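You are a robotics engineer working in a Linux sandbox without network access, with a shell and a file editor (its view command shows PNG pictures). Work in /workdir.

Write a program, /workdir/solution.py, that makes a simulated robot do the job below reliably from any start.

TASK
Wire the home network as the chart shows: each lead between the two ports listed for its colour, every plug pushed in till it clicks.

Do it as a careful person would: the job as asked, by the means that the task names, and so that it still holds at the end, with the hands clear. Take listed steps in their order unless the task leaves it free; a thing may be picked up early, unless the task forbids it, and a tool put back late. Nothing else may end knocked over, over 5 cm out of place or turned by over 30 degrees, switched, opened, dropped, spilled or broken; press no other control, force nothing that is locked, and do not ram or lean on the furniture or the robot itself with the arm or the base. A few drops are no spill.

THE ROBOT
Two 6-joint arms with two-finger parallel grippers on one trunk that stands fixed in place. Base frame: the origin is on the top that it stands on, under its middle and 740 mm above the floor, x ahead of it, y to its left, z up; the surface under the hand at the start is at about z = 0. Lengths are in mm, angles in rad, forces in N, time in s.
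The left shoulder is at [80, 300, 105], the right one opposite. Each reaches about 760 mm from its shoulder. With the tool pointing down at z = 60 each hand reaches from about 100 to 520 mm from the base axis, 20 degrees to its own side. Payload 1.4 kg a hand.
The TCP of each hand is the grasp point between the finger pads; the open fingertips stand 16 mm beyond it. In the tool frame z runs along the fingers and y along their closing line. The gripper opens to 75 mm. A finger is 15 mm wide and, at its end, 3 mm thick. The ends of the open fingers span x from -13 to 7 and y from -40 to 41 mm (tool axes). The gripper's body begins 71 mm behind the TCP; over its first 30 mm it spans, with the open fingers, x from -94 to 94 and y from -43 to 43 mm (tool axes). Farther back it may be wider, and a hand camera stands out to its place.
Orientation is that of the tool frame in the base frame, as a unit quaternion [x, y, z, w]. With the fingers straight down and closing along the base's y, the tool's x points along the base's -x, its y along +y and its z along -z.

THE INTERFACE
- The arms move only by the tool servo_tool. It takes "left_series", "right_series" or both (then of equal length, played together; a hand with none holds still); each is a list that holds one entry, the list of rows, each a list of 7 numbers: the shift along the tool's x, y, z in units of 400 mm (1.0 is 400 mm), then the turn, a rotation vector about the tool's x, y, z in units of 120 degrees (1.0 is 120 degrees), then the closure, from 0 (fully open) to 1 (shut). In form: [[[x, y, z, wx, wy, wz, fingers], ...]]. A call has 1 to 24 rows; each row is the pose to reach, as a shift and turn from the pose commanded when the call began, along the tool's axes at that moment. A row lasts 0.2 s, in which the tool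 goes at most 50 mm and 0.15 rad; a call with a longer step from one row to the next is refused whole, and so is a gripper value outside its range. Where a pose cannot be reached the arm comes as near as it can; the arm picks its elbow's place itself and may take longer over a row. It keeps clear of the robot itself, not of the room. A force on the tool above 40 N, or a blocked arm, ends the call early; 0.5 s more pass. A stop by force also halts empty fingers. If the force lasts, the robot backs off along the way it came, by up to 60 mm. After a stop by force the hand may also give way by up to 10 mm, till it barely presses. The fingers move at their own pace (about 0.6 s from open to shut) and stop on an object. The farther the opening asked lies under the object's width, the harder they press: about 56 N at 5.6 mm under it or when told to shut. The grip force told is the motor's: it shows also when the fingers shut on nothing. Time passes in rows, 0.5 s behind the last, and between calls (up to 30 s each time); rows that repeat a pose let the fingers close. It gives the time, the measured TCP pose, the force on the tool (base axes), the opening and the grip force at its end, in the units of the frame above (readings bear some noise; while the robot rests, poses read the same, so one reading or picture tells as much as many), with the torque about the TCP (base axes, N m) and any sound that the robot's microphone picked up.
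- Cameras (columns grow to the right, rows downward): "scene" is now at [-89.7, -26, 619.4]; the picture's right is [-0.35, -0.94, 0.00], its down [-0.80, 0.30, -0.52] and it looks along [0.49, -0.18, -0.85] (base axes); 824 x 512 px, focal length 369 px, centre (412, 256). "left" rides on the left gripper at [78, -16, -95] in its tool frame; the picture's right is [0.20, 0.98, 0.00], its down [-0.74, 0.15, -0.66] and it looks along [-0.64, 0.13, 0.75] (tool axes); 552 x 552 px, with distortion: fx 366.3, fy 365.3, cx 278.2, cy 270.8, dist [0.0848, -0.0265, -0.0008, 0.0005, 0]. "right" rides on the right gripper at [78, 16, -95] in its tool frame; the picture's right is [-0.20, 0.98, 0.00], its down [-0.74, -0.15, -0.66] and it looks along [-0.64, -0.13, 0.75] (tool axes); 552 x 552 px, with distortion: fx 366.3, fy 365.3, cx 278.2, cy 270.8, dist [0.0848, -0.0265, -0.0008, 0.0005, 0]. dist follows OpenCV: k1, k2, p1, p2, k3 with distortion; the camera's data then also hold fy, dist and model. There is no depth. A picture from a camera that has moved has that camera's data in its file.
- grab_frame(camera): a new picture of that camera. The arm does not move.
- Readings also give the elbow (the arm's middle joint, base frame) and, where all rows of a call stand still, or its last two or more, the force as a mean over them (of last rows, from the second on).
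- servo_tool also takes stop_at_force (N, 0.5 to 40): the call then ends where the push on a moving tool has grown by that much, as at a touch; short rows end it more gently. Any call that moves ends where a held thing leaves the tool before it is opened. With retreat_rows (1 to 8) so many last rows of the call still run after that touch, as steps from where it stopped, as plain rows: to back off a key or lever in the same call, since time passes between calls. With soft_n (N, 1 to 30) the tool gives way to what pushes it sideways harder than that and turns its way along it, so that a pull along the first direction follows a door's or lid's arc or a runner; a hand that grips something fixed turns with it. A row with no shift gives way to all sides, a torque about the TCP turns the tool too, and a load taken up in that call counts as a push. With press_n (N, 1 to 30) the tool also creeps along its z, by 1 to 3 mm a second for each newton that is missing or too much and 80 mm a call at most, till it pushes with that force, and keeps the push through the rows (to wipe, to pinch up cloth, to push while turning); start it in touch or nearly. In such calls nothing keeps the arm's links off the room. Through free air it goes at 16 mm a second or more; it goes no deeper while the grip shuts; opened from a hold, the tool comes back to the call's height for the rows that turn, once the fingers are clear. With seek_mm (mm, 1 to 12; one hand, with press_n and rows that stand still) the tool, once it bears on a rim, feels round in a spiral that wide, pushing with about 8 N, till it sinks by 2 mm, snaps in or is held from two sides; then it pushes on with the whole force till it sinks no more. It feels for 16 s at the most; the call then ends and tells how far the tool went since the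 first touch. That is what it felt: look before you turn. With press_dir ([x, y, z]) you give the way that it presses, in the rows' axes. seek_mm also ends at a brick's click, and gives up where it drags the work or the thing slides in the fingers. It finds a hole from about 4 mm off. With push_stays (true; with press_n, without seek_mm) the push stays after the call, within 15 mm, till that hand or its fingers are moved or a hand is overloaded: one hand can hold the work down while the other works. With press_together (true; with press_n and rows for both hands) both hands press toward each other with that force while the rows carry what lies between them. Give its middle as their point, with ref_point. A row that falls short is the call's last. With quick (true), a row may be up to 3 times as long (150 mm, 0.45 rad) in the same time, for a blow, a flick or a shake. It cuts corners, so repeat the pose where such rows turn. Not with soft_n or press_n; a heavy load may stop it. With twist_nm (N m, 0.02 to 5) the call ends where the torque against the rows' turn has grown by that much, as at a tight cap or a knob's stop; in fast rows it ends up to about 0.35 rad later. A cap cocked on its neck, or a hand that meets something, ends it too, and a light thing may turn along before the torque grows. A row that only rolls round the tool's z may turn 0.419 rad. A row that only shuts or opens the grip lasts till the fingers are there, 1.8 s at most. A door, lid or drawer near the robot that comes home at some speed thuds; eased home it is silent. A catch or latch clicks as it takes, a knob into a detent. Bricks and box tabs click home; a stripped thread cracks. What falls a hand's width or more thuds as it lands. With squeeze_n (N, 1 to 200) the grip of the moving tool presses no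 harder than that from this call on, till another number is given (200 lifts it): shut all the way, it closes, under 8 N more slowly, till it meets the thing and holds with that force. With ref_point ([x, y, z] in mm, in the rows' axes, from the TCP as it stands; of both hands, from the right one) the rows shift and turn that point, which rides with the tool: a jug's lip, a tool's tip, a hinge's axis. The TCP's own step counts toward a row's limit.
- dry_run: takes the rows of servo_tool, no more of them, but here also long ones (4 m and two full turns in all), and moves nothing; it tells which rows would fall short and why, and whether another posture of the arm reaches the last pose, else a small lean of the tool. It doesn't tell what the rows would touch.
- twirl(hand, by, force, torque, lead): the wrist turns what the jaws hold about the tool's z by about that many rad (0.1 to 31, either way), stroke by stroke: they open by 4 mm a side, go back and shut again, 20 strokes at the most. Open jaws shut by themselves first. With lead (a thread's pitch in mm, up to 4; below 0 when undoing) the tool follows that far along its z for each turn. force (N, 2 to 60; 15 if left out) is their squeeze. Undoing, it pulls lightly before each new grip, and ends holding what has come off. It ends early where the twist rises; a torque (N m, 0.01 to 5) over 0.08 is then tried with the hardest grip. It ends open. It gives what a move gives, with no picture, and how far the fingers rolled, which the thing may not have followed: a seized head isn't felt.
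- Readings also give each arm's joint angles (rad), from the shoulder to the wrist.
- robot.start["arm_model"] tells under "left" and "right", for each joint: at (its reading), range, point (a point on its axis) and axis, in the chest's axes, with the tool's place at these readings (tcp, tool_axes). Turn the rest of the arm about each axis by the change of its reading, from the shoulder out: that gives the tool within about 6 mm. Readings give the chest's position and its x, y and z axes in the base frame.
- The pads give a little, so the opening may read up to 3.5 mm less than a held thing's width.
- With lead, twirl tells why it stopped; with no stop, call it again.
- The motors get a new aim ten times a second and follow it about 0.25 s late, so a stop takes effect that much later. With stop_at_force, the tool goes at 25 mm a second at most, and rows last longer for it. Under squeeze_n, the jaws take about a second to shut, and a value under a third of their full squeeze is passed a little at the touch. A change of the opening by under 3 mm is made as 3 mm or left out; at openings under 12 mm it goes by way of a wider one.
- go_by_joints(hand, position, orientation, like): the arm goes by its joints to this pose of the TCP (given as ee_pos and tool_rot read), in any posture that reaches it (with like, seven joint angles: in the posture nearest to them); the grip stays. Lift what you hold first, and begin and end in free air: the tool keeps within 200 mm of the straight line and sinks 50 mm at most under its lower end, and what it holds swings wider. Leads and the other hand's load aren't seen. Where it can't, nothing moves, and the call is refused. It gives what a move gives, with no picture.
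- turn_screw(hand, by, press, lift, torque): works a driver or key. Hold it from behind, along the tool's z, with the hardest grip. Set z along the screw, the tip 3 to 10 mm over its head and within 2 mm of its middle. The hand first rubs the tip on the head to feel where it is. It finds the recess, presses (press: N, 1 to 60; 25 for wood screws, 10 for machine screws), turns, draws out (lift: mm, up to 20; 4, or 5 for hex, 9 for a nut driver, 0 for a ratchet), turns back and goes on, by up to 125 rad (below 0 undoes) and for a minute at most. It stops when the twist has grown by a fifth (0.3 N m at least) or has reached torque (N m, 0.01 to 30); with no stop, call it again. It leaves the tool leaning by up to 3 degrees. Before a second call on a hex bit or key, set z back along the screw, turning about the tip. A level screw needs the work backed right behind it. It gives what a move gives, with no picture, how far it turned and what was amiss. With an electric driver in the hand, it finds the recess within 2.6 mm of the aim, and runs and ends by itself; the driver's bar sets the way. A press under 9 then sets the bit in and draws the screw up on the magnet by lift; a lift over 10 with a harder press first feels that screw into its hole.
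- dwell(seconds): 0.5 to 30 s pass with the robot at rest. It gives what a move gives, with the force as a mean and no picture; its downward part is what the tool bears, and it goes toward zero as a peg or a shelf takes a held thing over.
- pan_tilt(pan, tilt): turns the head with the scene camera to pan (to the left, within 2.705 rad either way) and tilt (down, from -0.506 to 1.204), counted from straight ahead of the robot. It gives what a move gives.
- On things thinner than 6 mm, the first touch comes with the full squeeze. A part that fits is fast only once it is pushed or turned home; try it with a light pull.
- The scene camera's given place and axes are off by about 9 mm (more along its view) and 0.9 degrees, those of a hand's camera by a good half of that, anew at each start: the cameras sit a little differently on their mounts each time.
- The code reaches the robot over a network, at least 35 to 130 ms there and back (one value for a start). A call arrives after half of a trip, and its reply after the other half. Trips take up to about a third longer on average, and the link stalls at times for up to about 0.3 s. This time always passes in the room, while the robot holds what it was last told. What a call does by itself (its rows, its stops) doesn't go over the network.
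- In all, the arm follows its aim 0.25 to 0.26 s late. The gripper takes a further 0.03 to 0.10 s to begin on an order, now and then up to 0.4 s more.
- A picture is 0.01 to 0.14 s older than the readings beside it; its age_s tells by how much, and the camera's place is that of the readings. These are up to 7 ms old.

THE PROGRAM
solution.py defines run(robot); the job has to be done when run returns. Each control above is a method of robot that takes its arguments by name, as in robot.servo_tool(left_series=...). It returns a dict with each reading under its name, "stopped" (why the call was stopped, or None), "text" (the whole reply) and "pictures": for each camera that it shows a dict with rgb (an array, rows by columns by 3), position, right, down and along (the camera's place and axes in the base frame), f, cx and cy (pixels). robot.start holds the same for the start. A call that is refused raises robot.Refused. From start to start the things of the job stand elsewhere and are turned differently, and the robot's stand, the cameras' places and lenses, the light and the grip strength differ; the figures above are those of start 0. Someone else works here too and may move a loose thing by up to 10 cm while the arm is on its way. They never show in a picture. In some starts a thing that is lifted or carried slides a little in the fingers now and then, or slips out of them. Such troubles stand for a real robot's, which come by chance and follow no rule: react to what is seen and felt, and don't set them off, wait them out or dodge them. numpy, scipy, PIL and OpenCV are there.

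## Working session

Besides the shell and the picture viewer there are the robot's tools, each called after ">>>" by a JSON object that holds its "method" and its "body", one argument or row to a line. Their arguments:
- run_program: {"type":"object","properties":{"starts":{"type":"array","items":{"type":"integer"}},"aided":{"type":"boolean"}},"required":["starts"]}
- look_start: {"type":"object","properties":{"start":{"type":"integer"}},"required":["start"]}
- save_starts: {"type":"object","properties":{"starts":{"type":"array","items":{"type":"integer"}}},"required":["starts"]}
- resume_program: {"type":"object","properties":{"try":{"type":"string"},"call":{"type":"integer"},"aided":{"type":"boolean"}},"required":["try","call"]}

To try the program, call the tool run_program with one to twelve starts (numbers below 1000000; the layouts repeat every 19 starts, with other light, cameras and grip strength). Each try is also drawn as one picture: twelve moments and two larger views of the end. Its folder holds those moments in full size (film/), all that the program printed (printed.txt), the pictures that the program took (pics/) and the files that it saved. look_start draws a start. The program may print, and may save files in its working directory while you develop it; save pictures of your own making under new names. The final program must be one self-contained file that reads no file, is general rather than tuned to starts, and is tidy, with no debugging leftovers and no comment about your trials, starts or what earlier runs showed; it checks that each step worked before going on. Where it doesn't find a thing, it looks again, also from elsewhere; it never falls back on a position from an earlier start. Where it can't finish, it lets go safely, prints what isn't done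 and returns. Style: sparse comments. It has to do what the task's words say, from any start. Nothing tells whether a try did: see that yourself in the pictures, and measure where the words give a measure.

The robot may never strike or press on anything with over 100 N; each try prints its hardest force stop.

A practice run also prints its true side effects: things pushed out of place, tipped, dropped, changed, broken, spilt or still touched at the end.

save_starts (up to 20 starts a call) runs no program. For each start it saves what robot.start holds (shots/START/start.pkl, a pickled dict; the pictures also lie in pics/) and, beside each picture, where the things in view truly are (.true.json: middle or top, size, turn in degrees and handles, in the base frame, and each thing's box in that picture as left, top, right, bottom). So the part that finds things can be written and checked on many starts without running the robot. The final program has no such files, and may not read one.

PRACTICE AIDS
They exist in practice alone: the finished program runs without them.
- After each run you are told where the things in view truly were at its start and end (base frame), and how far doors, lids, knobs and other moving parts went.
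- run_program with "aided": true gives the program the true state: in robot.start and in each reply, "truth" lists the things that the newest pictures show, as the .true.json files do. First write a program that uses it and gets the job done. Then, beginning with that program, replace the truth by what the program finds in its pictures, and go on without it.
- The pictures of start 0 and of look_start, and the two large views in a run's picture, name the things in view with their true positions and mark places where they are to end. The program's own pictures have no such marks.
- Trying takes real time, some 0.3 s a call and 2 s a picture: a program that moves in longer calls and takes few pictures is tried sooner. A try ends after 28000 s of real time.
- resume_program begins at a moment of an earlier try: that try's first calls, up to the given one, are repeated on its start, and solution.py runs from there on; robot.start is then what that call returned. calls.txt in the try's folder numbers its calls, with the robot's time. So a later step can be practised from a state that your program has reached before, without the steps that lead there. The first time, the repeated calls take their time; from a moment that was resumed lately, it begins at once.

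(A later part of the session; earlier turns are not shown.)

View /workdir/runs/029_start0/film.png

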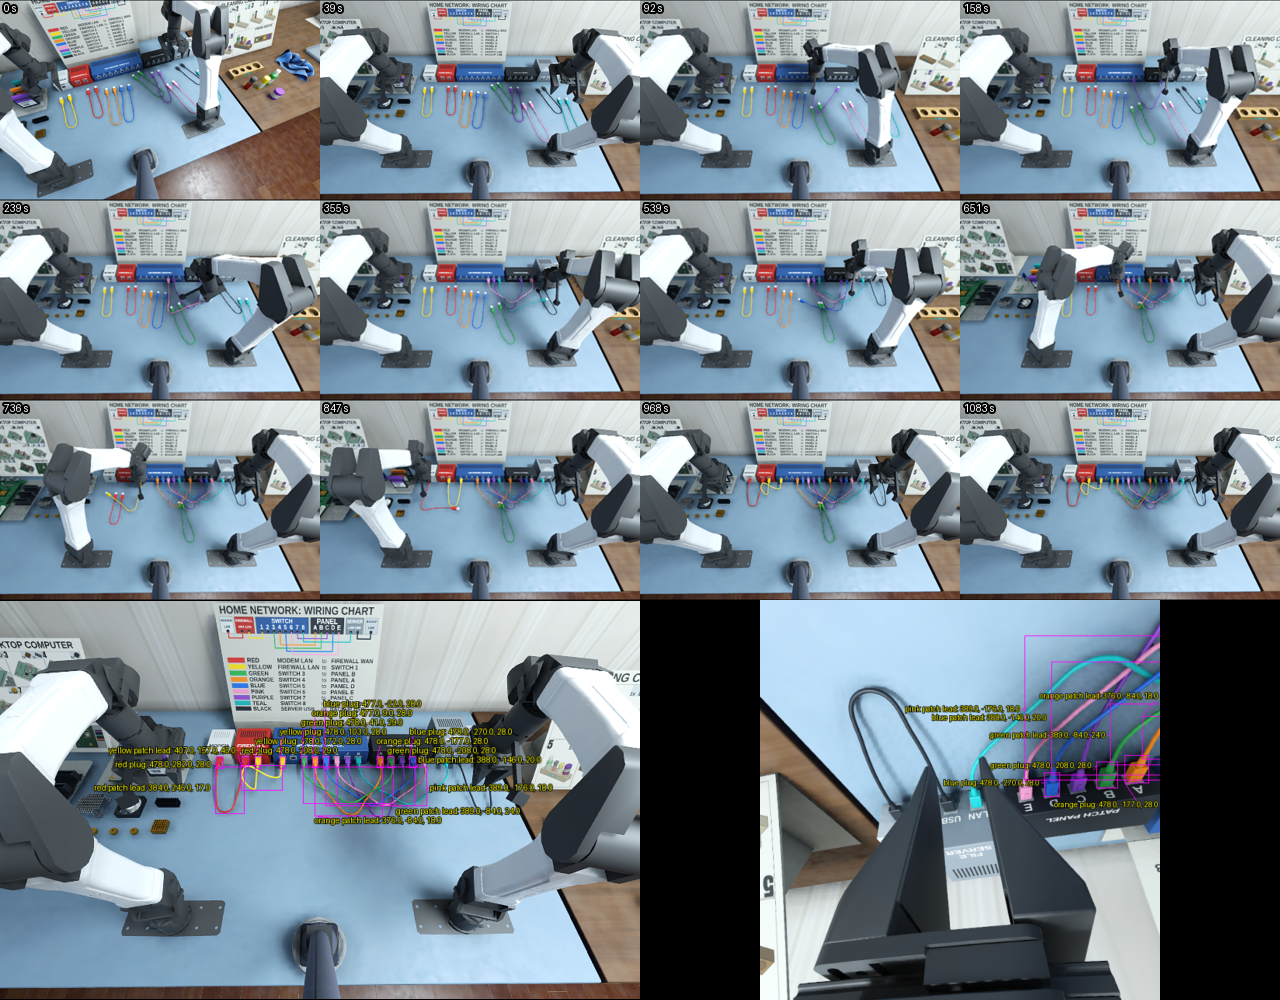

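```bash
cd /workdir && grep -v -E "fit_plug|overview|finger_places" runs/029_start0/trace.txt | cut -c1-170 | head -330
```

```text
 176   32  clear 0
 178   32   locate green
 203   32   locate -> (<-26.2 -66.0 4.9 | 25 -3 -1>,<-9.1 -102.4 5.3 | 25 -3 -1>) 
 203   32   move_plug green <-26.2 -66.0 4.9 | 25 -3 -1> <-9.1 -102.4 5.3 | 25 -3 -1> <-26.2 -66.0 4.9 | 0 0 0> (purple,pink,black,teal,blue,orange)
 206   32    pick R green <-26.2 -66.0 4.9 | 25 -3 -1> (0.52,0.00)
 215   49     grip R 0 5 -> True w 12.9
 218   49     refit R -> 0.67 held <33.9 -0.3 3.7 | 0 -1 -0>
 220   55    lay R <-180.0 -64.0 6.0 | 0 0 0>
 223   60   locate green
 260   60   locate -> (<-178.0 -57.0 4.4 | 11 -2 -1>,<-152.9 -97.6 3.6 | 12 -3 -2>) 
 260   60  plug_end purple 0 0
 260   60   locate purple
 278   60   locate -> (<-44.5 -175.1 5.5 | 1 -2 1>,<-43.4 -215.4 5.3 | 0 -2 -0>) 
 278   60   landing purple switch 7 <-43.4 -215.4 5.3 | 0 -2 -0> -> (<-43.2 -237.0 5.3 | -44 0 0>,True) 
 278   60   pick R purple <-44.5 -175.1 5.5 | 1 -2 1> (0.52,0.00)
 287   75    grip R 0 5 -> True w 12.9
 290   75    refit R -> 0.77 held <35.0 -0.4 3.9 | -0 -1 -0>
 292   79   plug_in R switch 7
 296   79     refit R -> 0.68 held <35.0 -0.3 4.1 | 0 -2 -0>
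 296   79    offset R switch 7 -> [-11.41 0.16 1.34] 
 299   79    offset R switch 7 -> [3.39 -0.29 -0.08] 
 300   87    rock R switch 7 12 5 2 -> True -214.0 
 302   87    offset R switch 7 -> [7.16 -0.24 -0.24] 
 303   92    rock R switch 7 18 11.00 -> True -330.0 
 304   96    rock R switch 7 26 11.00 -> True -426.0 
 305  100    rock R switch 7 26 11.00 -> True -423.0 
 306  102    regrip R switch 7 0.77
 312  111     grip R 0 5 -> True w 12.9
 315  116    rock R switch 7 24 11.00 -> True -359.0 snap
 318  120  plug_end purple 0 0
 318  120   locate purple
 339  120   locate -> (<-41.2 -223.8 4.5 | -37 -3 2>) 
 339  120   pick R purple <-41.2 -223.8 4.5 | -37 -3 2> (0.52,0.00)
 348  133    grip R 0 5 -> True w 12.9
 351  133    refit R -> 0.94 held <32.6 -0.4 2.8 | 0 -0 0>
 353  137   plug_in R panel C
 357  137     refit R -> 0.97 held <32.5 -0.3 3.0 | 1 -1 0>
 357  137    offset R panel C -> [-11.05 0.39 0.68] 
 360  137    offset R panel C -> [4.38 0.05 -0.52] 
 361  145    rock R panel C 12 5 2 -> True -240.0 
 363  145    offset R panel C -> [8.20 -0.22 -0.61] 
 364  150    rock R panel C 18 11.00 -> True -358.0 
 365  154    rock R panel C 26 11.00 -> True -407.0 
 366  158    rock R panel C 26 11.00 -> True -405.0 
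 367  160    regrip R panel C 0.77
 373  169     grip R 0 5 -> True w 12.9
 376  174    rock R panel C 24 11.00 -> True -416.0 snap
 379  178  clear 1
 382  178  plug_end pink 0 0
 382  178   locate pink
 396  178   locate -> (<-155.3 -224.6 4.2 | 14 -1 -2>,<-145.2 -263.1 4.1 | 14 -1 -1>) 
 396  178   landing pink switch 6 <-145.2 -263.1 4.1 | 14 -1 -1> -> (<-164.3 -290.2 4.1 | -84 0 0>,True) 
 396  178   pick R pink <-155.3 -224.6 4.2 | 14 -1 -2> (0.52,0.00)
 405  192    grip R 0 5 -> True w 12.9
 408  192    refit R -> 0.90 held <37.9 -0.7 3.6 | -0 -1 0>
 410  198   plug_in R switch 6
 414  198     refit R -> 0.79 held <37.9 -0.6 3.7 | -0 -1 0>
 414  198    offset R switch 6 -> [-11.39 2.36 0.39] 
 417  198    offset R switch 6 -> [3.30 -0.47 0.62] 
 418  206    rock R switch 6 12 5 2 -> True -201.0 
 420  206    offset R switch 6 -> [8.51 -0.54 -0.35] 
 421  210    rock R switch 6 18 11.00 -> True -302.0 
 422  214    rock R switch 6 26 11.00 -> True -410.0 
 423  218    rock R switch 6 26 11.00 -> True -404.0 snap
 426  223  plug_end pink 0 0
 426  223   locate pink
 445  223   locate -> (<-154.7 -264.0 3.5 | -74 1 1>) 
 445  223   pick R pink <-154.7 -264.0 3.5 | -74 1 1> (0.52,0.00)
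 455  238    grip R 0 5 -> True w 12.9
 458  238    refit R -> 0.83 held <33.6 -0.5 4.6 | -0 -1 0>
 460  243   plug_in R panel E
 464  243     refit R -> 0.83 held <33.5 -0.6 4.7 | -0 -1 -0>
 464  243    offset R panel E -> [-9.23 -0.58 -0.00] 
 467  243    offset R panel E -> [3.91 -0.03 -0.15] 
 468  251    rock R panel E 12 5 2 -> True -237.0 
 470  251    offset R panel E -> [8.19 -0.30 -0.20] 
 471  256    rock R panel E 18 11.00 -> True -366.0 
 472  260    rock R panel E 26 11.00 -> True -406.0 snap
 475  265  plug_end teal 0 0
 475  265   locate teal
 491  265   locate -> (<-123.2 -426.4 5.0 | -2 -2 0>,<-123.8 -466.9 3.9 | -3 -2 -0>) 
 491  265   landing teal switch 8 <-123.8 -466.9 3.9 | -3 -2 -0> -> (<-155.3 -387.3 3.9 | -83 0 0>,True) 
 491  265   pick R teal <-123.2 -426.4 5.0 | -2 -2 0> (0.52,0.00)
 501  279    grip R 0 5 -> True w 12.9
 504  279    refit R -> 0.81 held <28.8 -0.2 3.5 | 0 0 0>
 506  284   plug_in R switch 8
 510  284     refit R -> 0.91 held <28.6 -0.3 3.6 | 0 0 0>
 510  284    offset R switch 8 -> [-11.49 -0.77 0.47] 
 513  284    offset R switch 8 -> [3.46 -0.26 -0.22] 
 514  292    rock R switch 8 12 5 2 -> True -216.0 
 516  292    offset R switch 8 -> [10.41 -1.78 -1.27] 
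 517  297    rock R switch 8 18 11.00 -> True -324.0 
 518  301    rock R switch 8 26 11.00 -> True -407.0 
 519  306    rock R switch 8 26 11.00 -> True -408.0 snap
 522  310  clear 3
 525  310   locate teal
 541  310   locate -> (<-150.3 -417.9 5.4 | -86 -1 5>) 
 541  310   move_plug teal <-150.3 -417.9 5.4 | -86 -1 5> None <-150.3 -417.9 5.4 | -86 -1 5> (black)
 544  310    pick R teal <-150.3 -417.9 5.4 | -86 -1 5> (0.52,0.00)
 548  310     look R True -> . NOT PLACED
 552  310     look R False -> . NOT PLACED
 554  330     grip R 0 5 -> True w 12.9
 556  330     look R False -> . NOT PLACED
 557  330     refit R -> 0.69 held <26.7 -0.3 3.6 | 0 2 0>
 559  333    lay R <-136.0 -368.0 6.0 | -86 0 0>
 562  338   locate teal
 582  338   locate -> (<-133.9 -362.5 10.1 | -80 -6 3>) 
 582  338  plug_end black 1 0
 582  338   locate black
 598  338   locate -> (<-47.3 -324.4 1.8 | 7 0 -0>,<-36.3 -362.5 3.1 | 5 1 -1>) 
 598  338   landing black backup USB <-47.3 -324.4 1.8 | 7 0 -0> -> (<-57.2 -308.6 1.8 | 57 0 0>,True) 
 598  338   pick R black <-36.3 -362.5 3.1 | 5 1 -1> (0.52,0.00)
 607  355    grip R 0 5 -> True w 15.0
 610  355    refit R -> 0.71 held <31.1 -0.5 1.2 | 0 -1 0>
 612  358   plug_in R backup USB
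 616  358     refit R -> 0.71 held <31.1 -0.5 1.1 | 0 -0 0>
 616  358    offset R backup USB -> [-12.10 -2.66 -0.62] 
 619  358    offset R backup USB -> [3.57 -0.95 -0.59] 
 620  367    rock R backup USB 12 5 2 -> True -231.0 
 622  367    offset R backup USB -> [6.34 -0.36 -0.51] 
 623  371    rock R backup USB 18 6.10 -> True -338.0 
 624  376    rock R backup USB 26 6.10 -> True -409.0 snap
 627  380  plug_end black 1 0
 627  380   locate black
 637  380   locate -> (<-60.1 -331.0 0.3 | 48 0 3>) 
 637  380   pick R black <-60.1 -331.0 0.3 | 48 0 3> (0.52,0.00)
 647  395    grip R 0 5 -> True w 15.0
 650  395    refit R -> 0.62 held <29.6 -0.5 0.8 | -0 -0 -0>
 652  400   plug_in R server USB
 656  400     refit R -> 0.56 held <29.6 -0.6 0.8 | -0 -0 0>
 656  400    offset R server USB -> [-10.19 -0.96 -1.25] 
 659  400    offset R server USB -> [3.26 -0.08 0.20] 
 660  408    rock R server USB 12 5 2 -> True -237.0 
 662  408    offset R server USB -> [5.20 -0.43 -0.84] 
 663  412    rock R server USB 18 6.10 -> True -359.0 
 664  417    rock R server USB 26 6.10 -> True -419.0 
 665  421    rock R server USB 26 6.10 -> True -418.0 
 666  423    regrip R server USB 0.77
 672  431     grip R 0 5 -> True w 15.0
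 675  436    rock R server USB 24 6.10 -> True -400.0 snap
 678  441  clear 4
 681  441  plug_end teal 0 0
 681  441   locate teal
 690  441   locate -> (<-127.2 -360.0 2.6 | -78 -2 4>) 
 690  441   pick R teal <-127.2 -360.0 2.6 | -78 -2 4> (0.52,0.00)
 701  460    grip R 0 5 -> True w 12.9
 704  460    refit R -> 0.80 held <32.4 -0.2 3.6 | 1 -1 0>
 706  466   plug_in R server LAN
 710  466     refit R -> 0.67 held <32.3 -0.2 3.5 | 1 -1 0>
 710  466    offset R server LAN -> [-10.38 1.13 -1.18] 
 713  466    offset R server LAN -> [3.18 0.01 -0.23] 
 714  474    rock R server LAN 12 5 2 -> True -232.0 
 716  474    offset R server LAN -> [7.94 -0.37 -0.23] 
 717  478    rock R server LAN 18 11.00 -> True -353.0 
 718  483    rock R server LAN 26 11.00 -> True -409.0 
 719  487    rock R server LAN 26 11.00 -> True -409.0 
 720  489    regrip R server LAN 0.77
 726  497     grip R 0 5 -> True w 12.9
 729  502    rock R server LAN 24 11.00 -> True -405.0 snap
 732  507  clear 5
 735  507  plug_end blue 1 0
 735  507   locate blue
 760  507   locate -> (<-78.3 10.5 4.9 | -8 -2 0>,<-84.5 -29.3 5.5 | -9 -1 1>) 
 760  507   landing blue panel D <-78.3 10.5 4.9 | -8 -2 0> -> (<-104.6 -0.0 4.9 | 72 0 0>,True) 
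 760  507   pick R blue <-84.5 -29.3 5.5 | -9 -1 1> (0.52,0.00)
 769  522    grip R 0 5 -> True w 12.9
 772  522    refit R -> 0.79 held <35.0 -0.5 2.9 | -0 1 0>
 774  527   plug_in R panel D
 778  527     refit R -> 0.86 held <35.1 -0.5 3.0 | -0 1 0>
 778  527    offset R panel D -> [-11.85 2.88 -0.73] 
 781  527    offset R panel D -> [4.04 -0.06 -0.43] 
 782  535    rock R panel D 12 5 2 -> True -232.0 
 784  535    offset R panel D -> [9.08 -0.38 -0.38] 
 785  540    rock R panel D 18 11.00 -> True -343.0 snap
 788  544  plug_end blue 1 0
 788  544   locate blue
 818  544   locate -> (<-129.1 11.3 4.0 | 60 -0 -4>) 
 818  544   pick R blue <-129.1 11.3 4.0 | 60 -0 -4> (0.52,0.00)
 828  559    grip R 0 5 -> True w 13.3
 831  559    refit R -> 0.93 held <36.2 -0.4 4.9 | -0 1 0>
 833  564   plug_in R switch 5
 837  564     refit R -> 0.72 held <36.3 -0.2 5.0 | -0 1 0>
 837  564    offset R switch 5 -> [-12.32 -1.87 -0.05] 
 840  564    offset R switch 5 -> [2.13 -0.44 0.28] 
 841  572    rock R switch 5 12 5 2 -> True -186.0 
 843  572    offset R switch 5 -> [7.75 -0.09 0.27] 
 844  576    rock R switch 5 18 11.00 -> True -279.0 snap
 847  581  clear 6
 850  581  plug_end orange 1 0
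 850  581   locate orange
 869  581   locate -> (<-69.2 89.3 5.2 | -3 -1 0>,<-72.5 49.0 6.2 | -3 -1 -0>) 
 869  581   landing orange panel A <-69.2 89.3 5.2 | -3 -1 0> -> (<-91.8 88.9 5.2 | 69 0 0>,True) 
 870  590   pick R orange <-72.5 49.0 6.2 | -3 -1 -0> (0.52,0.00)
 881  604    grip R 0 5 -> True w 12.9
 884  604    refit R -> 0.86 held <34.8 -0.2 3.2 | 0 -1 0>
 886  609   plug_in R panel A
 890  609     refit R -> 0.86 held <34.7 -0.3 3.4 | 1 -1 0>
 890  609    offset R panel A -> [-11.98 0.21 -0.80] 
 893  609    offset R panel A -> [3.86 0.12 -0.53] 
 894  617    rock R panel A 12 5 2 -> True -219.0 
 896  617    offset R panel A -> [9.22 -0.36 -0.53] 
 897  621    rock R panel A 18 11.00 -> True -332.0 snap
 900  626  plug_end orange 1 0
 900  626   locate orange
 920  626   locate -> (<-88.2 53.3 7.4 | 61 -1 -0>) 
 920  626   pick L orange <-88.2 53.3 7.4 | 61 -1 -0> (0.52,0.00)
 929  642    grip L 0 5 -> True w 12.9
 932  642    refit L -> 0.93 held <35.3 0.3 3.1 | -0 0 -0>
 934  646   plug_in L switch 4
 938  646     refit L -> 1.00 held <35.3 0.3 3.1 | -0 0 -0>
 938  646    offset L switch 4 -> [-11.96 -1.75 1.36] 
 941  646    offset L switch 4 -> [1.38 -1.45 2.88] 
 942  654    rock L switch 4 12 5 2 -> True -214.0 
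 944  654    offset L switch 4 -> [5.26 0.24 0.38] 
 945  659    rock L switch 4 18 11.00 -> True -276.0 snap
 948  663  clear 7
 951  663   locate red
 967  663   locate -> (<-36.2 181.7 4.9 | 3 -2 0>,<-34.8 141.4 5.5 | 3 -1 1>) 
 967  663   move_plug red <-36.2 181.7 4.9 | 3 -2 0> <-34.8 141.4 5.5 | 3 -1 1> <-36.2 181.7 4.9 | 0 0 0> (yellow)
 970  663    pick L red <-36.2 181.7 4.9 | 3 -2 0> (0.52,0.00)
 979  682     grip L 0 5 -> True w 12.9
 982  682     refit L -> 0.92 held <36.1 0.7 3.3 | 0 0 -0>
 984  686    lay L <-80.0 248.0 6.0 | 0 0 0>
 987  691   locate red
1005  691   locate -> (<-83.3 247.7 5.7 | -0 -2 0>,<-89.4 161.2 5.9 | -17 -1 1>) 
1005  691   locate red
1027  691   locate -> (<-82.9 247.8 5.3 | -0 -1 -0>,<-89.1 161.0 5.6 | -16 -2 -0>) 
1027  691   move_plug red <-89.1 161.0 5.6 | -16 -2 -0> <-82.9 247.8 5.3 | -0 -1 -0> <-82.9 203.8 5.3 | 0 0 0> (yellow)
1030  691    pick L red <-89.1 161.0 5.6 | -16 -2 -0> (0.52,0.00)
1039  708     grip L 0 5 -> True w 12.9
1042  708     refit L -> 0.92 held <39.0 0.8 3.1 | -0 -1 -0>
1044  711    lay L <-84.0 208.0 6.0 | 0 0 0>
1047  716   locate red
1064  716   locate -> (<-83.1 246.0 5.1 | -0 -2 -0>,<-88.7 207.1 6.4 | -0 -1 0>) 
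1064  716  plug_end yellow 1 0
1064  716   locate yellow
1081  716   locate -> (<-46.4 315.9 5.8 | 7 -2 -0>,<-42.5 275.3 6.6 | 6 -0 0>) 
1081  716   landing yellow switch 1 <-46.4 315.9 5.8 | 7 -2 -0> -> (<-60.4 331.5 5.8 | 67 0 0>,True) 
1081  716   pick L yellow <-42.5 275.3 6.6 | 6 -0 0> (0.52,0.00)
1090  730    grip L 0 5 -> True w 13.3
1093  730    refit L -> 0.96 held <37.0 0.7 3.9 | 1 -1 0>
1095  734   plug_in L switch 1
1099  734     refit L -> 1.00 held <37.3 0.5 3.8 | 0 0 -0>
1099  734    offset L switch 1 -> [-11.31 -1.53 0.31] 
1102  734    offset L switch 1 -> [3.48 0.62 0.10] 
1103  742    rock L switch 1 12 5 2 -> True -211.0 
1105  742    offset L switch 1 -> [8.47 0.22 0.20] 
1106  747    rock L switch 1 18 11.00 -> True -321.0 
1107  751    rock L switch 1 26 11.00 -> True -403.0 snap
1110  756  plug_end yellow 1 0
1110  756   locate yellow
1128  756   locate -> (<-88.3 304.2 5.6 | 60 2 -2>) 
1128  756   pick L yellow <-88.3 304.2 5.6 | 60 2 -2> (0.52,0.00)
1137  769    grip L 0 5 -> True w 13.3
1140  769    refit L -> 0.67 held <34.6 0.5 5.0 | -1 -1 0>
1142  774   plug_in L firewall LAN
1146  774     refit L -> 0.96 held <34.5 0.6 5.1 | -1 -1 0>
1146  774    offset L firewall LAN -> [-10.32 -1.00 -0.48] 
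1149  774    offset L firewall LAN -> [4.52 -0.35 1.04] 
1150  782    rock L firewall LAN 12 5 2 -> True -240.0 
1152  782    offset L firewall LAN -> [5.51 -0.05 0.11] 
1153  786    rock L firewall LAN 18 11.00 -> True -334.0 
1154  791    rock L firewall LAN 26 11.00 -> True -394.0 snap
1157  795  clear 8
1160  795  plug_end red 0 0
1160  795   locate red
1170  795   locate -> (<-85.2 237.7 5.0 | -6 -2 0>,<-88.9 207.1 6.5 | -0 -1 1>) 
1170  795   landing red modem LAN <-88.9 207.1 6.5 | -0 -1 1> -> (<-67.1 131.2 6.5 | -60 0 0>,False) 
1170  795   move_plug red <-88.9 207.1 6.5 | -0 -1 1> <-85.2 237.7 5.0 | -6 -2 0> <-200.0 84.8 6.0 | -68 0 0>
1173  795    pick L red <-88.9 207.1 6.5 | -0 -1 1> (0.52,0.00)
1179  812     grip L 0 5 -> True w 3.1
1181  817    lay L <-200.0 88.0 6.0 | -68 0 0>
1184  822  plug_end red 0 0
1184  822   locate red
1198  822   locate -> (<-84.9 232.6 4.5 | -12 -2 0>,<-204.7 92.9 7.7 | -69 -3 2>) 
1198  822   landing red modem LAN <-204.7 92.9 7.7 | -69 -3 2> -> (<-221.1 93.2 7.7 | -113 0 0>,True) 
1198  822   pick L red <-84.9 232.6 4.5 | -12 -2 0> (0.52,0.00)
1207  835    grip L 0 5 -> True w 12.9
1210  835    refit L -> 0.85 held <34.9 0.5 3.8 | -0 -0 -0>
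1212  838   plug_in L modem LAN
1216  838     refit L -> 0.96 held <35.1 0.4 3.8 | -0 -0 -0>
1216  838    offset L modem LAN -> [-11.21 -1.52 -1.45] 
1219  838    offset L modem LAN -> [3.63 0.37 -0.01] 
1220  847    rock L modem LAN 12 5 2 -> True -233.0 
1222  847    offset L modem LAN -> [8.44 0.44 0.04] 
1223  851    rock L modem LAN 18 11.00 -> True -354.0 
1224  856    rock L modem LAN 26 11.00 -> True -399.0 snap
1227  860  plug_end red 0 0
1227  860   locate red
1236  860   locate -> (<-190.1 111.0 7.9 | -97 1 -2>) 
1236  860   pick L red <-190.1 111.0 7.9 | -97 1 -2> (0.52,0.00)
1245  860    look L False -> . NOT PLACED
1247  878    grip L 0 5 -> True w 13.3
1249  878    look L False -> . NOT PLACED
1250  878    refit L -> 0.92 held <36.3 -0.0 3.2 | -1 1 -0>
1252  885   plug_in L firewall WAN
1256  885     refit L -> 0.85 held <36.4 0.1 3.2 | -0 1 -0>
1256  885    offset L firewall WAN -> [-11.72 -3.10 1.58] 
1259  885    offset L firewall WAN -> [-0.60 -2.67 -0.90] 
1262  885    offset L firewall WAN -> [-0.58 2.11 -1.23] 
1265  885    offset L firewall WAN -> [1.77 0.11 3.92] 
1266  899    rock L firewall WAN 12 5 2 -> True -258.0 
1268  899    offset L firewall WAN -> [6.28 -1.59 2.93] 
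1269  904    rock L firewall WAN 18 11.00 -> True -380.0 
1270  908    rock L firewall WAN 26 11.00 -> True -443.0 
1271  912    rock L firewall WAN 26 11.00 -> True -444.0 
1272  914    regrip L firewall WAN 0.77
1276  914     look L -> . NOT PLACED
1278  923     grip L 0 5 -> True w 13.3
1281  928    rock L firewall WAN 24 11.00 -> True -419.0 
1282  932    rock L firewall WAN 29 11.00 -> True -418.0 
1283  936    rock L firewall WAN 33 11.00 -> True -415.0 
1284  940    rock L firewall WAN 33 11.00 -> True -413.0 
1285  942    regrip L firewall WAN 0.84
1291  950     grip L 0 5 -> True w 12.9
1293  950     look L False -> . NOT PLACED
1294  955    rock L firewall WAN 24 11.00 -> True -395.0 snap
1297  960  clear 9
1300  960  plug_end green 1 0
1300  960   locate green
1309  960   locate -> (<-149.5 -98.2 6.2 | 6 -2 -0>,<-150.8 -111.0 3.5 | 14 1 0>) 
1309  960   landing green panel B <-149.5 -98.2 6.2 | 6 -2 -0> -> (<-150.5 12.4 6.2 | 79 0 0>,False) 
1309  960   move_plug green <-149.5 -98.2 6.2 | 6 -2 -0> <-150.8 -111.0 3.5 | 14 1 0> <-200.0 40.8 6.0 | 47 0 0>
1312  960    pick R green <-149.5 -98.2 6.2 | 6 -2 -0> (0.52,0.00)
1318  978     grip R 0 5 -> True w 3.1
1320  982    lay R <-200.0 40.0 6.0 | 47 0 0>
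1323  988  plug_end green 1 0
1323  988   locate green
1336  988   locate -> (<-200.3 36.5 3.1 | 45 -2 -2>,<-148.7 -111.9 5.8 | 5 0 4>) 
1336  988   landing green panel B <-200.3 36.5 3.1 | 45 -2 -2> -> (<-219.0 42.8 3.1 | 98 0 0>,True) 
```

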